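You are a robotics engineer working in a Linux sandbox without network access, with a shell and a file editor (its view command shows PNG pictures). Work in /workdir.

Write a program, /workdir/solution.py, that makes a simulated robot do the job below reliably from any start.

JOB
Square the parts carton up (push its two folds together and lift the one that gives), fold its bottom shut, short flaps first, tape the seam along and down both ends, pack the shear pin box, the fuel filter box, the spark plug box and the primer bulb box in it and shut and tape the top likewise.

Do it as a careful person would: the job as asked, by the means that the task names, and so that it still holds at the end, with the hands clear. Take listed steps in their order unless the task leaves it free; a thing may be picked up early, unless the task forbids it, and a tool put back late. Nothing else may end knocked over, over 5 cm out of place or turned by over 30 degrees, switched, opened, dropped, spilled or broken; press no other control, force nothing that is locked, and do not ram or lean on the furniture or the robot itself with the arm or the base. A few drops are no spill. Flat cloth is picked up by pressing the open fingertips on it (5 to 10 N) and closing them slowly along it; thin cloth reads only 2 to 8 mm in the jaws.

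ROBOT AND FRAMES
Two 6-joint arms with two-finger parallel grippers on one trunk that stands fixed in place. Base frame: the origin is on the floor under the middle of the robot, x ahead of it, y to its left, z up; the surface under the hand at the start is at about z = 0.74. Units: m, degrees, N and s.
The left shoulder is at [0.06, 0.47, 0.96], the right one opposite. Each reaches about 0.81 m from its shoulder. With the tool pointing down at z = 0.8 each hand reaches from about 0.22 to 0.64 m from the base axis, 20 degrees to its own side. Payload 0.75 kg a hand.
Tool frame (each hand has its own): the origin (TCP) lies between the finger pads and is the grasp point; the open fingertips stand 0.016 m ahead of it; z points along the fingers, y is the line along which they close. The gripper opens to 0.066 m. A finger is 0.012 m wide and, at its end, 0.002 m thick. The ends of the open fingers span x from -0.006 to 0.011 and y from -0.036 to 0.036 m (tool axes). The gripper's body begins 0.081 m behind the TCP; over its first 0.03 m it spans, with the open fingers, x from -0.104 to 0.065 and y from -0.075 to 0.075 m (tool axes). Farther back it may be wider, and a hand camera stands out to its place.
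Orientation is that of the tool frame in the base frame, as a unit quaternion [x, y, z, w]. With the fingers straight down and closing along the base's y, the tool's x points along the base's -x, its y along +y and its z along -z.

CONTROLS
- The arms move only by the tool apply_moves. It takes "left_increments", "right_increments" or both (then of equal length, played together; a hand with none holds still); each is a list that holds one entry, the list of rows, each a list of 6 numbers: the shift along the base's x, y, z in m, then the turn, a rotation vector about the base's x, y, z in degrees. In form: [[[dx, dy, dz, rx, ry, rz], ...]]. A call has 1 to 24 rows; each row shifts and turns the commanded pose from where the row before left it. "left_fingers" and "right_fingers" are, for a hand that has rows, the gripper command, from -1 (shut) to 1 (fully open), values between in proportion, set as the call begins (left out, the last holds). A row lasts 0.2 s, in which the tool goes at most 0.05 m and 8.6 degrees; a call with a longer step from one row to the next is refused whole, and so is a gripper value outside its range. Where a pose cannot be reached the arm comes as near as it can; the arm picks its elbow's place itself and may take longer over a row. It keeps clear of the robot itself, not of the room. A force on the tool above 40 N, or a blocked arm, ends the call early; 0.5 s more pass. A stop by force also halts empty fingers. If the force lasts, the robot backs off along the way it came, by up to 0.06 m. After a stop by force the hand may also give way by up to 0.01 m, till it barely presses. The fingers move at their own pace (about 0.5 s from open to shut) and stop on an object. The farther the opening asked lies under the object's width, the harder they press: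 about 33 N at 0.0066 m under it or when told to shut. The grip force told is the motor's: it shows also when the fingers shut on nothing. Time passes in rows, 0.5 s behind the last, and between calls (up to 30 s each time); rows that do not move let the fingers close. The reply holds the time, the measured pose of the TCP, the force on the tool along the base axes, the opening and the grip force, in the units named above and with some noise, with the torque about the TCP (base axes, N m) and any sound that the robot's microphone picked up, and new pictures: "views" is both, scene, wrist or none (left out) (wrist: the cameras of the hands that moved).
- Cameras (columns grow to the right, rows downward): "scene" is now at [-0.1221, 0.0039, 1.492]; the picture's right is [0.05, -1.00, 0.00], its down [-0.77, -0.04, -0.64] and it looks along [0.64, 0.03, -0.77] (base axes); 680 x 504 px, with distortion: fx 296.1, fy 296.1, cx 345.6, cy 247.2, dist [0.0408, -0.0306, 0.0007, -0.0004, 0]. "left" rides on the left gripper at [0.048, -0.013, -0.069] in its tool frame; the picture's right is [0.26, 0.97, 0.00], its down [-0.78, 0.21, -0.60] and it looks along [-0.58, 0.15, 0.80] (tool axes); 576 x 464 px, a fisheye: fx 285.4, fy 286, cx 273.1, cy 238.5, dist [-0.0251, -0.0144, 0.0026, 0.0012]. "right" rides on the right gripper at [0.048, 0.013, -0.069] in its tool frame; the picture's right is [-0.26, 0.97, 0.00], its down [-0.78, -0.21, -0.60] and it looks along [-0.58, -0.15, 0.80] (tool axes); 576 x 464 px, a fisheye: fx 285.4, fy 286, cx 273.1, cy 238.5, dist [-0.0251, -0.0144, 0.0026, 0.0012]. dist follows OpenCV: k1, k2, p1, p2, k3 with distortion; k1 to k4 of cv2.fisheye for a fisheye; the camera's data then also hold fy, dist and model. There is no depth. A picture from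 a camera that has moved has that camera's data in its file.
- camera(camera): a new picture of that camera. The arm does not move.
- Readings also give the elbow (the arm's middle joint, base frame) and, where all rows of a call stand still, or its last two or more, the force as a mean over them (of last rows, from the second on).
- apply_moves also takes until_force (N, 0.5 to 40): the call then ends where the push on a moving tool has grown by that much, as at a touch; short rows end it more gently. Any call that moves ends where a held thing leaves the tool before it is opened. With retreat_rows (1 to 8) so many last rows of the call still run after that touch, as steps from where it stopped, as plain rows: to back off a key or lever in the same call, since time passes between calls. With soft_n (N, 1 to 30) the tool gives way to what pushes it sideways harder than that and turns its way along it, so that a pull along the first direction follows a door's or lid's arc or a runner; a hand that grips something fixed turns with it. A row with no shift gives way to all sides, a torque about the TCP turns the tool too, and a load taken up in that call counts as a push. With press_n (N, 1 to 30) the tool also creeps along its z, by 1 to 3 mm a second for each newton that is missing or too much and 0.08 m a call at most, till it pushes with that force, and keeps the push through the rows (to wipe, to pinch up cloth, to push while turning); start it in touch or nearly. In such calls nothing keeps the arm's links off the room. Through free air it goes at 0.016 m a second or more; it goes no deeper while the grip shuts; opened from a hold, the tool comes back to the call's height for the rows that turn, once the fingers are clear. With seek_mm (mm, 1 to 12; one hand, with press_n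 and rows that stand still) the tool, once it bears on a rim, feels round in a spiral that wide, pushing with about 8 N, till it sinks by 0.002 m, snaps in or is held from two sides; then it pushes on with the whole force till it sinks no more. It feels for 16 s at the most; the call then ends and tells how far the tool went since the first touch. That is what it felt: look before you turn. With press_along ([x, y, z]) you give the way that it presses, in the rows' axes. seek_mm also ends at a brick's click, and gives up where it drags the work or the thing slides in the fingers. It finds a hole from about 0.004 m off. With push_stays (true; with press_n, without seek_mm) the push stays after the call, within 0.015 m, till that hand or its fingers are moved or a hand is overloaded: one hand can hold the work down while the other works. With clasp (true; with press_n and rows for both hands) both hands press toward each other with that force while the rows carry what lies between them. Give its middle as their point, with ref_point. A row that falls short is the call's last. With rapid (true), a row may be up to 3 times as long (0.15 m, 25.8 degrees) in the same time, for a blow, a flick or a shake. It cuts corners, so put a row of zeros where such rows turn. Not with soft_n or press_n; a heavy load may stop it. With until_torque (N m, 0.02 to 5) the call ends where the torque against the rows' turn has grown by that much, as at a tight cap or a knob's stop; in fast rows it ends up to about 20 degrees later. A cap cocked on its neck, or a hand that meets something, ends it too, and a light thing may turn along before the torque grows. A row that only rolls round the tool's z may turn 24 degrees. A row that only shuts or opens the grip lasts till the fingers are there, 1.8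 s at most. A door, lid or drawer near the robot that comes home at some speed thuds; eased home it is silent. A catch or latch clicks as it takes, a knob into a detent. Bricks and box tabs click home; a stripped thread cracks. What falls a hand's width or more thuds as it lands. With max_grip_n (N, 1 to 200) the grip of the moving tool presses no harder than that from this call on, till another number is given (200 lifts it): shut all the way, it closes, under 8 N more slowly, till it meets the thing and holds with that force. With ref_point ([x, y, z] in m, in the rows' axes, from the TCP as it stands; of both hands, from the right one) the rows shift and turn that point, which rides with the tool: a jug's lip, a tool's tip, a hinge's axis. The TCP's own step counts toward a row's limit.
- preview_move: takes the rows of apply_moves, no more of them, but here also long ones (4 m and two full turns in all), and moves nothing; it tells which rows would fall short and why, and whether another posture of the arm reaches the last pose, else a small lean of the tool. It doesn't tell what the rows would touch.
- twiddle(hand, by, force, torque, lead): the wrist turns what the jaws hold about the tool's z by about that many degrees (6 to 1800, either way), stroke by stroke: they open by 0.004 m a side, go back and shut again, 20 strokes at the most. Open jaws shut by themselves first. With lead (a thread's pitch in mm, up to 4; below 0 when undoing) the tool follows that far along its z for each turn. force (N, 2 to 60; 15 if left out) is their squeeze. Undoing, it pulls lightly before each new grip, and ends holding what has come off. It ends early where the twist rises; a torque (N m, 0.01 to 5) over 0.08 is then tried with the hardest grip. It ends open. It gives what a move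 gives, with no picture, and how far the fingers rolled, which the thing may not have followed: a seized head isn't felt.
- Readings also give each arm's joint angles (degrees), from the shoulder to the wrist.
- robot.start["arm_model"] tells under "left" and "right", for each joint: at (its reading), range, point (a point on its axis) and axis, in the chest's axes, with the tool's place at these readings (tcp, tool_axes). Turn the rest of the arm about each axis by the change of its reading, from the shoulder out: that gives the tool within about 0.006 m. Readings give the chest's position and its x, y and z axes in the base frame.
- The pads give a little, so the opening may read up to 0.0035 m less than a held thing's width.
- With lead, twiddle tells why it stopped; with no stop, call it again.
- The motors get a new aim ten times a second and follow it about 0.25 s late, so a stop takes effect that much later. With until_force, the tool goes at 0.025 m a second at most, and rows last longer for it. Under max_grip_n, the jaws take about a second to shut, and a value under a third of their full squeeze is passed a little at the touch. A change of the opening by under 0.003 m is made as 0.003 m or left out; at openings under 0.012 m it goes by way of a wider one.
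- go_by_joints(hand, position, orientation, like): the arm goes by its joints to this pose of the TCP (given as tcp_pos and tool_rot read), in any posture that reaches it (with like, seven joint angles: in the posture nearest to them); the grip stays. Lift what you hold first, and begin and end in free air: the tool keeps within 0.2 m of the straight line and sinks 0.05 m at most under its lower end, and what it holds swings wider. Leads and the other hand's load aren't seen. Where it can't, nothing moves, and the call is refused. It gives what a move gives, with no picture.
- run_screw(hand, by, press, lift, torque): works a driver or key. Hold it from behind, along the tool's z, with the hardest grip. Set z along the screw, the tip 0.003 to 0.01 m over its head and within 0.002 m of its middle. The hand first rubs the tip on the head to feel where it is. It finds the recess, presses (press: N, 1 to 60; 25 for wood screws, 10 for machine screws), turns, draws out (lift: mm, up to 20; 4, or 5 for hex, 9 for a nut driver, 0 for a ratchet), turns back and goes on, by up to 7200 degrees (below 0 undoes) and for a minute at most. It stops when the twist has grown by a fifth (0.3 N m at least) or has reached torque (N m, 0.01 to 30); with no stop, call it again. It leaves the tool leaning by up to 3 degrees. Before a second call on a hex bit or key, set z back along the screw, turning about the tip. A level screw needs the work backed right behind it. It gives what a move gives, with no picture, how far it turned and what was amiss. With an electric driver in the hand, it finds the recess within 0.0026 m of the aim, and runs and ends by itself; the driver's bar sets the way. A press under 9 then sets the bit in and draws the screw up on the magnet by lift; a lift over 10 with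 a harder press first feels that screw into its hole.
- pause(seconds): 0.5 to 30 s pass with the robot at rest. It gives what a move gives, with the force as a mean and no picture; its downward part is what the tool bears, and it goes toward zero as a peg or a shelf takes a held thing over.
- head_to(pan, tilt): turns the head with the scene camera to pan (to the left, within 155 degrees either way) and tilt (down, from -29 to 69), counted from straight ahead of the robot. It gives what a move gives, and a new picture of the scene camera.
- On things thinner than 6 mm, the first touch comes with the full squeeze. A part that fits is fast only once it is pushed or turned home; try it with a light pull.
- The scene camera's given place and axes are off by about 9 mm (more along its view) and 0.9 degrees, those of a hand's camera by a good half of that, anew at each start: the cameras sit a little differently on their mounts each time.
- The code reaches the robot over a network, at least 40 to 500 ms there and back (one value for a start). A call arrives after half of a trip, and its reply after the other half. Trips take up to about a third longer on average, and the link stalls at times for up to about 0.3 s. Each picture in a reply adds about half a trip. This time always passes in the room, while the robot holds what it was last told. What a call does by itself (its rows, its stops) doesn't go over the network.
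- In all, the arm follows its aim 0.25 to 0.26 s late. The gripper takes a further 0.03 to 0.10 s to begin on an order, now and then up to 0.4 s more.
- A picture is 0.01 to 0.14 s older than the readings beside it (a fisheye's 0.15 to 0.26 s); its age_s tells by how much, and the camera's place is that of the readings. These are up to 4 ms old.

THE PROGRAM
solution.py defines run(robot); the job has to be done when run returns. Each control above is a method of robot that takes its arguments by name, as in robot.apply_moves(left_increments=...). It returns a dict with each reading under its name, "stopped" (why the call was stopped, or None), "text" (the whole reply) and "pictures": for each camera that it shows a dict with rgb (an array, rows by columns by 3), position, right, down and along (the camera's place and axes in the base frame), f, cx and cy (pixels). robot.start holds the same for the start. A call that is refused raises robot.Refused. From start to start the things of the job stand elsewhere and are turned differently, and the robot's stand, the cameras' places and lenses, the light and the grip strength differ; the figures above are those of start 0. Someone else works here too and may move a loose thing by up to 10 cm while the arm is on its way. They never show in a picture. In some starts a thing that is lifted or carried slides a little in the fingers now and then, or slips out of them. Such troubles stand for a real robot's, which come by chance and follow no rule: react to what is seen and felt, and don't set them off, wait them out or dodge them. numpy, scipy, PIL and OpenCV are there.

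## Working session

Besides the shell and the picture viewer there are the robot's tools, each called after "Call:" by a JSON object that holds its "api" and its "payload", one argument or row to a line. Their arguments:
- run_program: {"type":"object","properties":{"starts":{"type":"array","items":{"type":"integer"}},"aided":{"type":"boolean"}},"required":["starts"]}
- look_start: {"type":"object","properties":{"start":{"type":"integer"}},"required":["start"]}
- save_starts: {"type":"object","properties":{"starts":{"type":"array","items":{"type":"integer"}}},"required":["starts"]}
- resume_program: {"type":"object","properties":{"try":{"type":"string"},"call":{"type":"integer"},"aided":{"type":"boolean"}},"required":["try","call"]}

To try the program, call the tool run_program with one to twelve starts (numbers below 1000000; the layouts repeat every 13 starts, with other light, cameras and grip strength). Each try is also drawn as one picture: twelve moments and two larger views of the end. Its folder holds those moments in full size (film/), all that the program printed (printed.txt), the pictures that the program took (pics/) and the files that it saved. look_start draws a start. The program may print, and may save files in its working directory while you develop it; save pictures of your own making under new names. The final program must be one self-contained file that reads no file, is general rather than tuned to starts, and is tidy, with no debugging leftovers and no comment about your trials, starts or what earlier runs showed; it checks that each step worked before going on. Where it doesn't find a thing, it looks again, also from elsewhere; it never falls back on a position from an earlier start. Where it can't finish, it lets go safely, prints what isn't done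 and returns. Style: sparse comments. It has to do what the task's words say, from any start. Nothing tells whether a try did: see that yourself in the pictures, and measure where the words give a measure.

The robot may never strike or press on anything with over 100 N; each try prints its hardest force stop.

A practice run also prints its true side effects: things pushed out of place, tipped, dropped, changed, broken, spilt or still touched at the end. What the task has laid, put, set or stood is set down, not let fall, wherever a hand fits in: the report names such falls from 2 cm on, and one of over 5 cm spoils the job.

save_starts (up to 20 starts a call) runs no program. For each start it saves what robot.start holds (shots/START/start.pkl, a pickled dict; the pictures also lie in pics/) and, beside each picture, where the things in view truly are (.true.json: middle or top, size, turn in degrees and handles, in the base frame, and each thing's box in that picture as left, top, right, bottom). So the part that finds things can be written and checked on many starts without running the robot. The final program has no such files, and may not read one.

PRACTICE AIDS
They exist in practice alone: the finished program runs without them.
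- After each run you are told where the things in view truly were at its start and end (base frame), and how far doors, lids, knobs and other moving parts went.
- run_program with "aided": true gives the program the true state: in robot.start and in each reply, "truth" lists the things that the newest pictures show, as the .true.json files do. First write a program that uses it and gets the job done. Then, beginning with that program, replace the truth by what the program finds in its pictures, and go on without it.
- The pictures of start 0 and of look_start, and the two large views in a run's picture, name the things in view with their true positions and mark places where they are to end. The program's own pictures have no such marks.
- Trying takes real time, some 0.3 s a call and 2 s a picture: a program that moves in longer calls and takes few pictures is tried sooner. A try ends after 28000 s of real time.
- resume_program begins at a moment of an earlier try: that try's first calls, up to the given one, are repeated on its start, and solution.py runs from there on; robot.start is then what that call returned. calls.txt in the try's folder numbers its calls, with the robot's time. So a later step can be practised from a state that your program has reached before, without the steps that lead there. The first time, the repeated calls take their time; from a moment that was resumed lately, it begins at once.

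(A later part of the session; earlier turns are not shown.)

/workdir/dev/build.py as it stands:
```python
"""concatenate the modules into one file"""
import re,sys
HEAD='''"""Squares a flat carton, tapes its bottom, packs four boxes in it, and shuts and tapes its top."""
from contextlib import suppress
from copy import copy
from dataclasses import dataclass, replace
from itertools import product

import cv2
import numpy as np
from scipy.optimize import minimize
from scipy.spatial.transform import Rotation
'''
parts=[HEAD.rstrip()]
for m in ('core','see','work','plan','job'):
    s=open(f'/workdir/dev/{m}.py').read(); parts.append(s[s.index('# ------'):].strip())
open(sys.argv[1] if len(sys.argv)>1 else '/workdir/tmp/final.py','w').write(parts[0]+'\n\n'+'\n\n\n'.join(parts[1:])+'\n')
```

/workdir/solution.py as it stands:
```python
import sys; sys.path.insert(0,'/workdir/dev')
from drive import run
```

View /workdir/tmp/m.png

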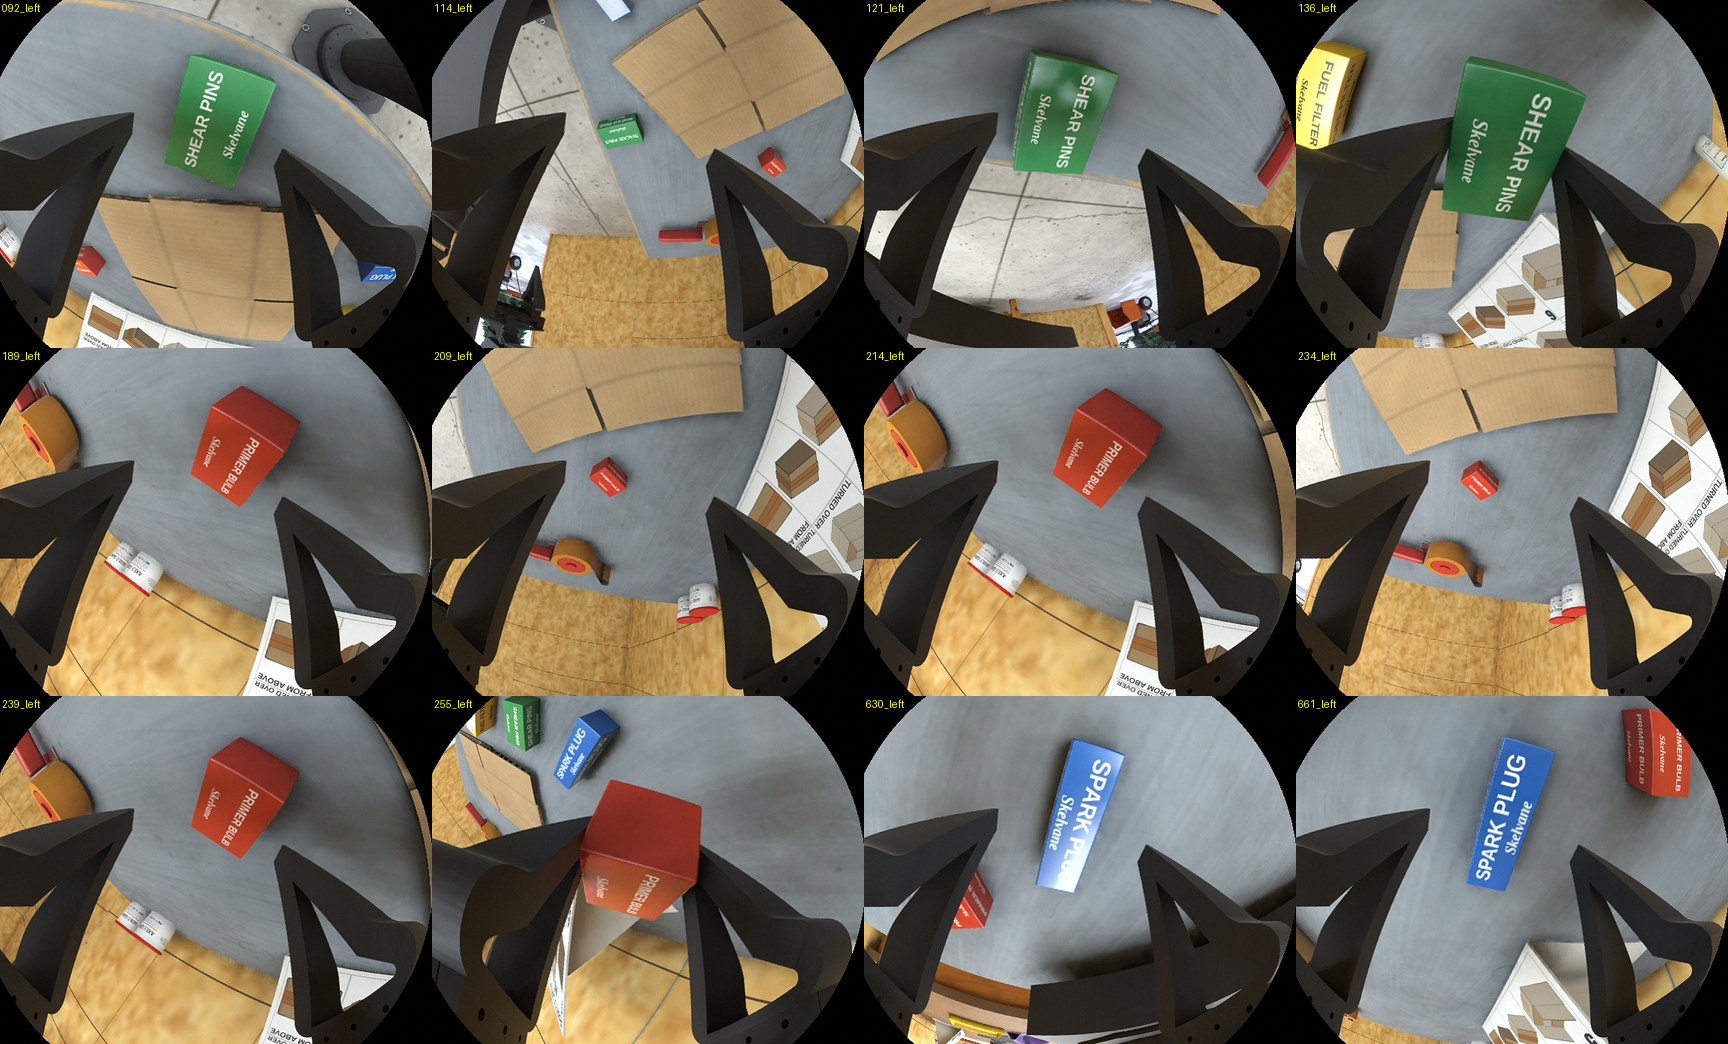

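```bash
cd /workdir && ls && wc -l dev/*.py
```

```text
cfg.sh
dev
dry.py
ends.py
last.sh
mos.py
pics
r.sh
rep.sh
runs
sc.sh
scan1.py
scan2.py
scan3.py
shots
solution.py
start0
tmp
tp.sh
    75 dev/ba.py
    70 dev/bot.py
    17 dev/build.py
    18 dev/chk.py
    22 dev/chk2.py
   498 dev/core.py
     5 dev/data.py
    68 dev/dbg.py
    36 dev/design.py
   164 dev/drive.py
    71 dev/dry2.py
    31 dev/e.py
     9 dev/e1.py
    23 dev/e10.py
    27 dev/e11.py
    10 dev/e12.py
    24 dev/e13.py
    29 dev/e14.py
    20 dev/e15.py
    37 dev/e16.py
    32 dev/e17.py
    15 dev/e18.py
    48 dev/e19.py
    27 dev/e2.py
    57 dev/e20.py
    12 dev/e21.py
    50 dev/e22.py
     6 dev/e23.py
     8 dev/e3.py
    27 dev/e4.py
    19 dev/e5.py
    45 dev/e6.py
    10 dev/e7.py
    23 dev/e8.py
    39 dev/e9.py
     4 dev/ed.py
    22 dev/exp_cal.py
    33 dev/fit1.py
    25 dev/fit2.py
    14 dev/fit3.py
    27 dev/fit4.py
   340 dev/job.py
    82 dev/kin.py
   302 dev/plan.py
   452 dev/see.py
    13 dev/t1.py
    15 dev/t10.py
    13 dev/t11.py
    14 dev/t12.py
    16 dev/t13.py
     5 dev/t14.py
    14 dev/t15.py
    22 dev/t16.py
     6 dev/t17.py
    16 dev/t18.py
    28 dev/t19.py
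    11 dev/t2.py
    16 dev/t20.py
    10 dev/t21.py
    22 dev/t22.py
    14 dev/t23.py
    22 dev/t24.py
    10 dev/t25.py
     5 dev/t26.py
    20 dev/t27.py
     7 dev/t28.py
    17 dev/t29.py
    11 dev/t3.py
     4 dev/t30.py
    15 dev/t31.py
    14 dev/t32.py
     7 dev/t4.py
    10 dev/t5.py
    13 dev/t6.py
     8 dev/t7.py
     3 dev/t8.py
    24 dev/t9.py
    21 dev/top.py
    16 dev/unfold.py
   662 dev/work.py
    19 dev/x1.py
     7 dev/x10.py
    17 dev/x11.py
     9 dev/x12.py
     1 dev/x2.py
     5 dev/x3.py
    36 dev/x4.py
     6 dev/x5.py
    10 dev/x6.py
    17 dev/x7.py
    15 dev/x8.py
    17 dev/x9.py
  4256 total
```

```bash
cd /workdir && python3 dev/build.py /workdir/solution.py && cp solution.py tmp/v4.py && diff tmp/v3.py tmp/v4.py; python3 -c "import ast;ast.parse(open('solution.py').read())"; wc -l solution.py; python3 -m pyflakes solution.py 2>&1 | head; grep -n "open(\|pickle\|truth\|imwrite\|save" solution.py | head -20
```

```text
1490c1490,1492
<             """Inward till the roller bears firmly. On the way the gun may twist by 9 degrees, which pries the jaws open."""
---
>             """Inward till the roller bears firmly, and farther while the tape is not heard.
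> 
>             On the way the gun may twist by 9 degrees, which pries the jaws open."""
1492,1493c1494,1495
<             heard, lowest, met, firm, free = self.listen(), np.inf, None, 0, 8
<             while free and firm < 2:
---
>             heard, lowest, met, firm, free, enough = self.listen(), np.inf, None, 0, 8, False
>             while free and not enough:
1495c1497
<                 if height - lowest > .005 or (s - got) * way > .011:
---
>                 if height - lowest > .005 or (s - got) * way > (.011 if heard('rip') else .013):
1505c1507,1508
<                 s += way * (.004 * (firm < 2) - lost)
---
>                 enough = firm >= (2 if heard('rip') or abs(twist) > 8.9 else 4)
>                 s += way * (.004 * (not enough) - lost)
1541a1545
>         heard = self.listen()
1542a1547,1550
>         for _ in range(2):
>             if not heard('rip') and self.width(h) < shut + .0034:  # twisted farther, the blade would cut
>                 s, lid = s + .004, lid + .003
>                 roll((s, -.01, low, 3))
2198c2206
<         self.persist(shut_and_tape, lambda: self.is_taped() and whole, 4)
---
>         self.persist(shut_and_tape, lambda: self.is_taped() and whole, 5)
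2256 solution.py
python3.13: No module named pyflakes
```

```bash
cd /workdir && sed -n 1,520p solution.py
```

```text
"""Squares a flat carton, tapes its bottom, packs four boxes in it, and shuts and tapes its top."""
from contextlib import suppress
from copy import copy
from dataclasses import dataclass, replace
from itertools import product

import cv2
import numpy as np
from scipy.optimize import minimize
from scipy.spatial.transform import Rotation

# ---------------------------------------------------------------- geometry

X, Y, Z = np.eye(3)
HANDS = ('left', 'right')
SIDE = {'left': 1, 'right': -1}


class Failed(Exception):
    pass


class Stopped(Failed):
    pass


def vec(*v):
    return np.array(v, float)


def norm(v):
    return np.linalg.norm(v, axis=-1)


def unit(v):
    v = np.asarray(v, float)
    return v / norm(v)[..., None]


def skew(v):
    return np.cross(np.eye(3), np.asarray(v)[..., None, :])


def rot(axis, deg):
    return cv2.Rodrigues(axis * np.radians(deg))[0]


def turn(v):
    return rot(v, 1)


def turn_of(R):
    return np.degrees(Rotation.from_matrix(R).as_rotvec())


def wrap(a, period=360):
    return (a + period / 2) % period - period / 2


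def heading(v):
    return np.degrees(np.arctan2(v[1], v[0]))


def cosd(a):
    return np.cos(np.radians(a))


def sind(a):
    return np.sin(np.radians(a))


def frame(z, x):
    z = unit(z)
    x = unit(x - z * (x @ z))
    return np.column_stack([x, np.cross(z, x), z])


DOWN = frame(-Z, -X)


def aim(head, tilt=0, roll=0):
    """Tool tilted from straight down toward a heading, then rolled about its own axis."""
    return rot(Z, head) @ rot(Y, -tilt) @ DOWN @ rot(Z, roll)


# ---------------------------------------------------------------- arm model

UPPER, BEND, FORE, HAND = np.hypot(.3, .06), np.degrees(np.arctan2(.06, .3)), .3, .1997
LEVEL = frame(X, -Z)
LIMITS = np.array([[-175, 175], [-104, 70], [2, 178], [-175, 175], [-105, 126], [-175, 175.]])


def shoulder(hand):
    return vec(.06, .47 * SIDE[hand], .96)


def chain(hand, q):
    """Tool pose, and the axis and a point of every joint."""
    s, top = SIDE[hand], shoulder(hand)
    waist = rot(Z, -s * q[0])
    elbow = top + waist @ rot(Y, q[1] + BEND)[:, 2] * UPPER
    fore = waist @ rot(Y, q[1] + q[2] - 90)
    wrist = elbow + fore[:, 0] * FORE
    rolled = fore @ rot(X, -s * q[3])
    R = rolled @ rot(Y, q[4]) @ rot(X, -s * q[5]) @ LEVEL
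    axes = np.array([-s * Z, waist[:, 1], waist[:, 1], -s * fore[:, 0], rolled[:, 1], -s * R[:, 2]])
    return wrist + R[:, 2] * HAND, R, axes, np.array([top, top, elbow, wrist, wrist, wrist])


def forward(hand, q):
    return chain(hand, q)[:2]


def other_wrist(q):
    return q * (1, 1, 1, 1, -1, 1) + (0, 0, 0, 180, 0, 180)


def inverse(hand, p, R, near=None):
    """Joint angles nearest to `near` (wrist bent down without it), or None beyond the arm's length."""
    s, w = SIDE[hand], p - R[:, 2] * HAND - shoulder(hand)
    d = norm(w)
    if not .05 < d < UPPER + FORE - 1e-4:
        return None
    q1 = -s * heading(w)
    q2 = np.degrees(np.arctan2(np.hypot(w[0], w[1]), w[2])
                    - np.arccos((UPPER ** 2 + d * d - FORE ** 2) / (2 * UPPER * d))) - BEND
    q3 = 180 - np.degrees(np.arccos((UPPER ** 2 + FORE ** 2 - d * d) / (2 * UPPER * FORE))) + BEND
    M = (rot(Z, -s * q1) @ rot(Y, q2 + q3 - 90)).T @ R @ LEVEL.T
    q = vec(q1, q2, q3, -s * np.degrees(np.arctan2(M[1, 0], -M[2, 0])),
            np.degrees(np.arccos(np.clip(M[0, 0], -1, 1))), -s * np.degrees(np.arctan2(M[0, 1], M[0, 2])))
    if near is None:
        return q
    return min((near + wrap(a - near) for a in (q, other_wrist(q))), key=lambda a: norm(a - near))


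def margin(q):
    return -99 if q is None else min((q - LIMITS[:, 0]).min(), (LIMITS[:, 1] - q).min())


def weight_torques(hand, q):
    p, R, axes, at = chain(hand, q)
    top, elbow, wrist = at[1:4]
    masses = [(.8, top + .7 * (elbow - top), 1), (.35, elbow + .4 * (wrist - elbow), 2),
              (.4, elbow + .8 * (wrist - elbow), 3), (.25, wrist + .04 * R[:, 2], 4),
              (.55, wrist + R @ vec(-.01, 0, .1), 5)]
    return sum((axes * np.cross(c - at, -9.81 * m * Z)).sum(1) * (np.arange(6) <= last) for m, c, last in masses)


def trail(hand, q, way):
    """How far the soft joints rest from their command, given the way each last moved."""
    load = weight_torques(hand, q)
    sag = vec(0, .11, -.41, 0, .1, 0) + vec(0, .19, .133, .94, .5, 0) * load
    return sag - way * (vec(.17, .55, .3, .2, .2, .25) + vec(0, .078, 0, 0, 0, 0) * np.abs(load))


STIFFNESS = vec(2.75, 4.6, 4.0, 1.25, 1.4, .4)
FREE = np.zeros(6)


def wrench(force, lever):
    return np.r_[force, np.cross(lever, force)]


class Arm:
    offset = mount = bias = way = push = FREE
    load = 0, np.zeros(3)

    def __init__(self, hand):
        self.hand = hand
        self.q = self.sent = None

    def command(self, q, way):
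        p, R, axes, at = chain(self.hand, q)
        w = self.push + wrench(self.load[0] * Z, R @ self.load[1])
        give = (axes * (np.cross(p - at, w[:3]) + w[3:])).sum(1) / STIFFNESS
        return forward(self.hand, q - self.offset - trail(self.hand, q, way) + self.bias + give)


def reading(reply, hand):
    return (np.array(reply[hand + '_tcp_pos']), Rotation.from_quat(reply[hand + '_tool_rot']).as_matrix(),
            np.delete(reply[hand + '_joint angles'], 2))


def corrected(hand, p, R, q, offset):
    (p0, R0), (p1, R1) = forward(hand, q), forward(hand, q + offset)
    return p + p1 - p0, R1 @ R0.T @ R


class View:
    """A hand camera's picture with its calibrated place."""

    def __init__(self, hand, picture, reply):
        self.hand, self.rgb = hand, picture['rgb']
        self.f, self.c = vec(picture['f'], picture.get('fy', picture['f'])), vec(picture['cx'], picture['cy'])
        self.dist = np.array(picture['dist'], float)
        self.read = reading(reply, hand)
        self.width = reply[hand + '_gripper_width']
        axes = np.column_stack([picture[k] for k in ('right', 'down', 'along')])
        p, R, _ = self.read
        self.seat = R.T @ (picture['position'] - p), R.T @ Rotation.from_matrix(axes).as_matrix()
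        self.place(np.zeros(6), np.zeros(6))

    def place(self, offset, mount):
        p, R = self.tool = corrected(self.hand, *self.read, offset)
        self.p = p + R @ (self.seat[0] + mount[:3])
        self.R = R @ turn(mount[3:]) @ self.seat[1]
        return self

    def bend(self, t):
        return 1 + np.polyval(np.r_[self.dist[::-1], 0], t * t)

    def project(self, points):
        c = (points - self.p) @ self.R
        r = norm(c[..., :2]) + 1e-12
        t = np.minimum(np.arctan2(r, c[..., 2]), 1.5)
        return c[..., :2] * (t * self.bend(t) / r)[..., None] * self.f + self.c

    def bearing(self, pixels):
        m = (pixels - self.c) / self.f
        r = t = norm(m) + 1e-12
        for _ in range(6):
            t = r / self.bend(t)
        return np.concatenate([m * (np.sin(t) / r)[..., None], np.cos(t)[..., None]], -1)

    def on_level(self, pixels, z):
        ray = self.bearing(pixels) @ self.R.T
        return self.p + ray * ((z - self.p[2]) / ray[..., 2])[..., None]


class Robot:
    """Moves the hands through true poses, making up for joint offsets, sag and friction."""

    def __init__(self, robot):
        self.api, self.reply, self.heard = robot, robot.start, []
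        self.arm = {h: Arm(h) for h in HANDS}
        for h in HANDS:
            self.resync(h)

    def call(self, name, **args):
        try:
            self.reply = getattr(self.api, name)(**args)
        except self.api.Refused as refusal:
            raise Failed(str(refusal))
        self.heard += [line for line in self.reply['text'].splitlines() if line.startswith('heard')]
        return self.reply

    def listen(self):
        """A test of whether a sound has been heard from now on."""
        start = len(self.heard)
        return lambda sound: any(sound in line for line in self.heard[start:])

    def joints(self, hand):
        return reading(self.reply, hand)[2] + self.arm[hand].offset

    def pose(self, hand):
        return corrected(hand, *reading(self.reply, hand), self.arm[hand].offset)

    def goal(self, hand):
        return forward(hand, self.arm[hand].q)

    def width(self, hand):
        return self.reply[hand + '_gripper_width']

    def resync(self, hand):
        arm = self.arm[hand]
        arm.q, arm.way, arm.bias, arm.push = self.joints(hand), FREE, FREE, FREE
        arm.sent = arm.command(arm.q, 0)

    def anchor(self, hand, q):
        """Go by joints, which also makes the controller's aim known exactly."""
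        arm = self.arm[hand]
        arm.q, arm.way, arm.bias, arm.push = q, FREE, FREE, FREE
        p, R = arm.command(q, 0)
        self.call('go_by_joints', hand=hand, position=p.tolist(),
                  orientation=Rotation.from_matrix(R).as_quat().tolist(), like=np.insert(q, 2, 0).tolist())
        arm.sent = p, R
        self.mind_stop(hand)

    def mind_stop(self, *hands):
        trouble = self.reply['stopped'] or 'out of reach' in self.reply['text'] and 'an arm has fallen short of its path'
        if not trouble:
            return
        for h, arm in self.arm.items():
            meant = arm.q, arm.push
            if h in hands or self.reply['stopped']:
                self.resync(h)
            if h not in hands:  # a stop takes the push off the other hand too, till that moves again
                arm.q, arm.push = meant
        raise Stopped(trouble)

    def play(self, tracks, fingers=None, hold=2, **extra):
        """Run joint tracks of equal length together."""
        aims = {}
        for h, track in tracks.items():
            arm, aims[h] = self.arm[h], []
            for stop in track:
                q, arm.push = stop[:6], stop[6:] if len(stop) > 6 else FREE
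                arm.way = np.clip(arm.way + (q - arm.q) / .15, -1, 1)
                arm.q = q
                aims[h].append(arm.command(q, arm.way))
            aims[h] += aims[h][-1:] * (hold - 1) + [arm.command(arm.q, 0)] * (hold > 0)
        rows = {h: [] for h in tracks}
        for step in zip(*aims.values()):
            moves = {}
            for h, (p, R) in zip(aims, step):
                arm = self.arm[h]
                moves[h] = np.r_[p - arm.sent[0], turn_of(R @ arm.sent[1].T)]
                arm.sent = p, R
            n = 1 + int(max(max(norm(m[:3]) / .049, norm(m[3:]) / 8.5) for m in moves.values()))
            for h in rows:
                rows[h] += [(moves[h] / n).tolist()] * n
        grips = {h + '_fingers': float(v) for h, v in (fingers or {}).items()}
        for i in range(0, len(rows[h]), 24):
            self.call('apply_moves', **{h + '_increments': [r[i:i + 24]] for h, r in rows.items()}, **grips, **extra)
            self.mind_stop(*tracks)

    def trace(self, paths, step=.02, spin=6):
        """Joint tracks along straight lines through each hand's poses, which may carry a push."""
        q, push = {h: self.arm[h].q for h in paths}, {h: self.arm[h].push for h in paths}
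        tracks = {h: [] for h in paths}
        for poses in zip(*paths.values()):
            legs = {}
            for h, (p, R, *rest) in zip(paths, poses):
                p0, R0 = forward(h, q[h])
                legs[h] = p0, R0, p - p0, turn_of(R @ R0.T), (rest[0] if rest else FREE) - push[h]
            n = 1 + int(max(max(norm(d) / step, norm(w) / spin, norm(f[:3]) / 3)
                            for _, _, d, w, f in legs.values()) - 1e-6)
            for h, (p0, R0, d, w, f) in legs.items():
                for t in np.arange(1, n + 1) / n:
                    q[h], push[h] = inverse(h, p0 + t * d, turn(t * w) @ R0, q[h]), push[h] + f / n
                    if margin(q[h]) < 0:
                        raise Failed(f'the {h} hand does not reach {np.round(p0 + t * d, 3)}')
                    tracks[h].append(np.r_[q[h], push[h]])
        return tracks

    def follow(self, paths, step=.02, spin=6, **extra):
        self.play(self.trace(paths, step, spin), **extra)

    def move(self, hand, p=None, R=None, push=FREE, grip=None, **extra):
        p0, R0 = self.goal(hand)
        pose = p0 if p is None else p, R0 if R is None else R, push
        self.follow({hand: [pose]}, fingers=None if grip is None else {hand: grip}, **extra)

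    def shift(self, hand, by, **extra):
        self.move(hand, self.goal(hand)[0] + by, **extra)

    def between(self, start, goal):
        """Tracks that run straight in joint space."""
        n = 1 + int(max((np.abs(q - start[h]) / vec(4, 4, 5, 7, 7, 8)).max() for h, q in goal.items()))
        return {h: np.linspace(start[h], q, n + 1)[1:] for h, q in goal.items()}

    def settle(self, *hands, within=.001):
        """Trim the command till hands that hang free are where they should be."""
        for _ in range(3):
            off = [h for h in hands if norm(self.pose(h)[0] - self.goal(h)[0]) > within]
            if not off:
                return
            for h in off:
                arm = self.arm[h]
                miss = inverse(h, *self.goal(h), arm.q) - inverse(h, *self.pose(h), arm.q)
                arm.way = np.clip(miss / .1, -1, 1)
                arm.bias = np.clip(arm.bias + .6 * miss, -3, 3)
            self.play({h: [self.arm[h].q] for h in off}, hold=3)

    def look(self, *hands):
        reply = self.call('pause', seconds=.5)
        return [View(h, self.api.camera(camera=h)['pictures'][h], reply).place(self.arm[h].offset, self.arm[h].mount)
                for h in hands]


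# ---------------------------------------------------------------- calibration

SURVEY = [(.27, .45, 1.08, -10, -10, 0), (.26, .40, 1.08, 80, 55, 130), (.35, .16, 1.04, 80, 60, 100),
          (.40, .35, 1.12, 40, 55, -150), (.38, .15, 1.06, -30, -20, 20), (.30, .20, 1.12, 40, -10, 30),
          (.25, .29, 1.12, -10, 65, -150), (.32, .17, 1.03, -30, 60, 140), (.40, .17, 1.05, -20, -20, -110),
          (.40, .32, 1.06, 35, -20, 0)]


def survey_joints(hand, x, y, z, head, tilt, roll):
    s = SIDE[hand]
    return inverse(hand, vec(x, s * y, z), aim(-s * head, tilt, -s * roll))


def survey(bot, aside):
    views = []
    for k, (x, y, *rest) in enumerate(SURVEY):
        targets = {h: survey_joints(h, x, y + aside, *rest) for h in HANDS}
        if k == 0:
            for h in HANDS:
                q, lift = bot.arm[h].q, np.clip(130 * (1.08 - bot.goal(h)[0][2]), 0, 20)
                bot.play(bot.between({h: q}, {h: q + lift * vec(0, -1, 0, 0, 1, 0)}), fingers={h: 1}, hold=0)
                bot.anchor(h, targets[h])
        else:
            bot.play(bot.between({h: bot.arm[h].q for h in HANDS}, targets))
        views += bot.look(*HANDS)
    return views


def clear_pixels(views):
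    """Where pictures taken with open fingers show the room, not the fingers or the lens rim."""
    bright = np.array([cv2.GaussianBlur(v.rgb.max(2), (0, 0), 1) for v in views])
    level = np.median(bright, 0)
    return level > .5 * np.percentile(level, 80)


def feature_tracks(views, features, tolerance):
    parent = {}

    def root(a):
        while parent.setdefault(a, a) != a:
            parent[a] = a = parent[parent[a]]
        return a

    for i, (rays, marks) in enumerate(features):
        for j, (rays2, marks2) in enumerate(features[:i]):
            alike = marks @ marks2.T
            best = alike.argmax(1)
            gap = 1 - np.partition(alike, -2, 1)[:, -2:]
            a = np.flatnonzero((alike.argmax(0)[best] == np.arange(len(best))) & (gap[:, 1] < .58 * gap[:, 0]))
            n = np.cross(unit(views[j].p - views[i].p), rays[a] @ views[i].R.T)
            a = a[np.abs((n * (rays2[best[a]] @ views[j].R.T)).sum(1)) < tolerance * np.maximum(norm(n), .2)]
            if tolerance > .02 and len(a) > 10:
                flat = [r[:, :2] / r[:, 2:] for r in (rays[a], rays2[best[a]])]
                keep = cv2.findEssentialMat(*flat, np.eye(3), cv2.RANSAC, .999, .005)[1]
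                a = a[keep[:, 0] > 0] if keep is not None else a[:0]
            if len(a) > 8:
                for k in a:
                    first = root((i, k))
                    parent[first] = root((j, best[k]))
    groups = {}
    for a in list(parent):
        groups.setdefault(root(a), []).append(a)
    groups = [g for g in groups.values() if len(g) > 2 and len({i for i, _ in g}) == len(g)]
    seen = [(i, n, features[i][0][k]) for n, g in enumerate(groups) for i, k in g]
    if len(groups) < 60:
        raise Failed('the cameras show too little to calibrate the arms')
    return [np.array(column) for column in zip(*seen)]


def adjust(views, state, cam, point, rays):
    """Bundle adjustment of joint offsets, camera mounts and a small slack of every view."""
    n, m = len(views), point.max() + 1
    sigma = np.r_[([3] * 6 + [.005] * 3 + [.5] * 3) * 2, ([.0005] * 3 + [.07] * 3) * n]

    def total(index, size, values):
        out = np.zeros((size,) + values.shape[1:])
        np.add.at(out, index, values)
        return out

    points = None
    for k in range(16):
        chain_rule = np.zeros((n, 6, len(state)))
        for i, v in enumerate(views):
            a, own = 12 * HANDS.index(v.hand), slice(24 + 6 * i, 30 + 6 * i)
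            v.place(state[a:a + 6], state[a + 6:a + 12] + state[own])
            _, R, axes, at = chain(v.hand, v.read[2] + state[a:a + 6])
            chain_rule[i, :, a:a + 6] = np.radians(np.c_[np.cross(axes, v.p - at), axes].T)
            chain_rule[i, :, a + 6:a + 12] = chain_rule[i, :, own] = np.kron(np.diag([1, np.radians(1)]), R)
        eyes = np.array([v.p for v in views])[cam]
        r = np.einsum('nij,nj->ni', np.array([v.R for v in views])[cam], rays)
        if points is None:
            across = np.eye(3) - r[:, :, None] * r[:, None]
            points = np.linalg.solve(total(point, m, across) + 1e-9 * np.eye(3),
                                     total(point, m, across @ eyes[..., None]))[..., 0]
        far = norm(points[point] - eyes)
        u = (points[point] - eyes) / far[:, None]
        miss = (u - r)[..., None]
        w = ((far > .1) / (1 + (norm(u - r) / max(.002, .04 * .65 ** k)) ** 2) / .002 ** 2)[:, None, None]
        by_point = (np.eye(3) - u[:, :, None] * u[:, None]) / far[:, None, None]
        by_cam = np.concatenate([-by_point, skew(r)], 2)
        wp, wc = w * by_point.transpose(0, 2, 1), w * by_cam.transpose(0, 2, 1)
        spread = np.linalg.inv(total(point, m, wp @ by_point) + 30 * np.eye(3))
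        pull = total(point, m, wp @ miss)[..., 0]
        link = np.zeros((n, 6, m, 3))
        link[cam, :, point] = wc @ by_point
        eased = np.einsum('nimj,mjk->nimk', link, spread).reshape(6 * n, -1)
        link, J = link.reshape(6 * n, -1), chain_rule.reshape(6 * n, -1)
        H = -eased @ link.T
        for i, block in enumerate(total(cam, n, wc @ by_cam)):
            H[6 * i:6 * i + 6, 6 * i:6 * i + 6] += block
        g = total(cam, n, wc @ miss).ravel() - eased @ pull.ravel()
        step = -np.linalg.solve(J.T @ H @ J + np.diag(sigma ** -2), J.T @ g + state / sigma ** 2)
        points = points - np.einsum('mij,mj->mi', spread, pull + (link.T @ J @ step).reshape(m, 3))
        state = state + step
    good = norm(u - r) < .004
    return state, points[np.bincount(point, good) > 2], good.mean()


def calibrate(views):
    """Joint offsets and camera mounts of both arms, and the points seen in the room."""
    sift = cv2.SIFT_create(1500, contrastThreshold=.02, enable_precise_upscale=True)
    clear = {h: clear_pixels([v for v in views if v.hand == h]) for h in HANDS}
    features = []
    for v in views:
        mask = cv2.erode(clear[v.hand].astype(np.uint8), np.ones((9, 9)))
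        spots, marks = sift.detectAndCompute(cv2.cvtColor(v.rgb, cv2.COLOR_RGB2GRAY), mask)
        small = np.array([s.size < 12 for s in spots])
        features.append((v.bearing(np.array([s.pt for s in spots])[small]),
                         np.sqrt(marks / marks.sum(1, keepdims=True))[small]))
    state = np.zeros(24 + 6 * len(views))
    for tolerance in (.2, .007):
        state, points, share = adjust(views, state, *feature_tracks(views, features, tolerance))
    if share < .6:
        raise Failed('the pictures do not agree on the calibration of the arms')
    return state[:24].reshape(2, 2, 6), points


# ---------------------------------------------------------------- shapes

BOXES = {'shear pin box': ('green', (.066, .044, .024)), 'fuel filter box': ('yellow', (.075, .040, .036)),
         'spark plug box': ('blue', (.090, .026, .026)), 'primer bulb box': ('red', (.052, .036, .032))}
LONG, WIDE, HIGH, FLAP = .104, .074, .048, .07
TABLE_HALF = vec(.38, .69, .3)
RANGES = {'alpha': (0, 135), 'short': (-20, 100), 'left': (-100, 92), 'right': (-100, 92)}
CORNERS = np.array(list(product((-1, 1), repeat=3)), float)


@dataclass
class Block:
    c: np.ndarray
```

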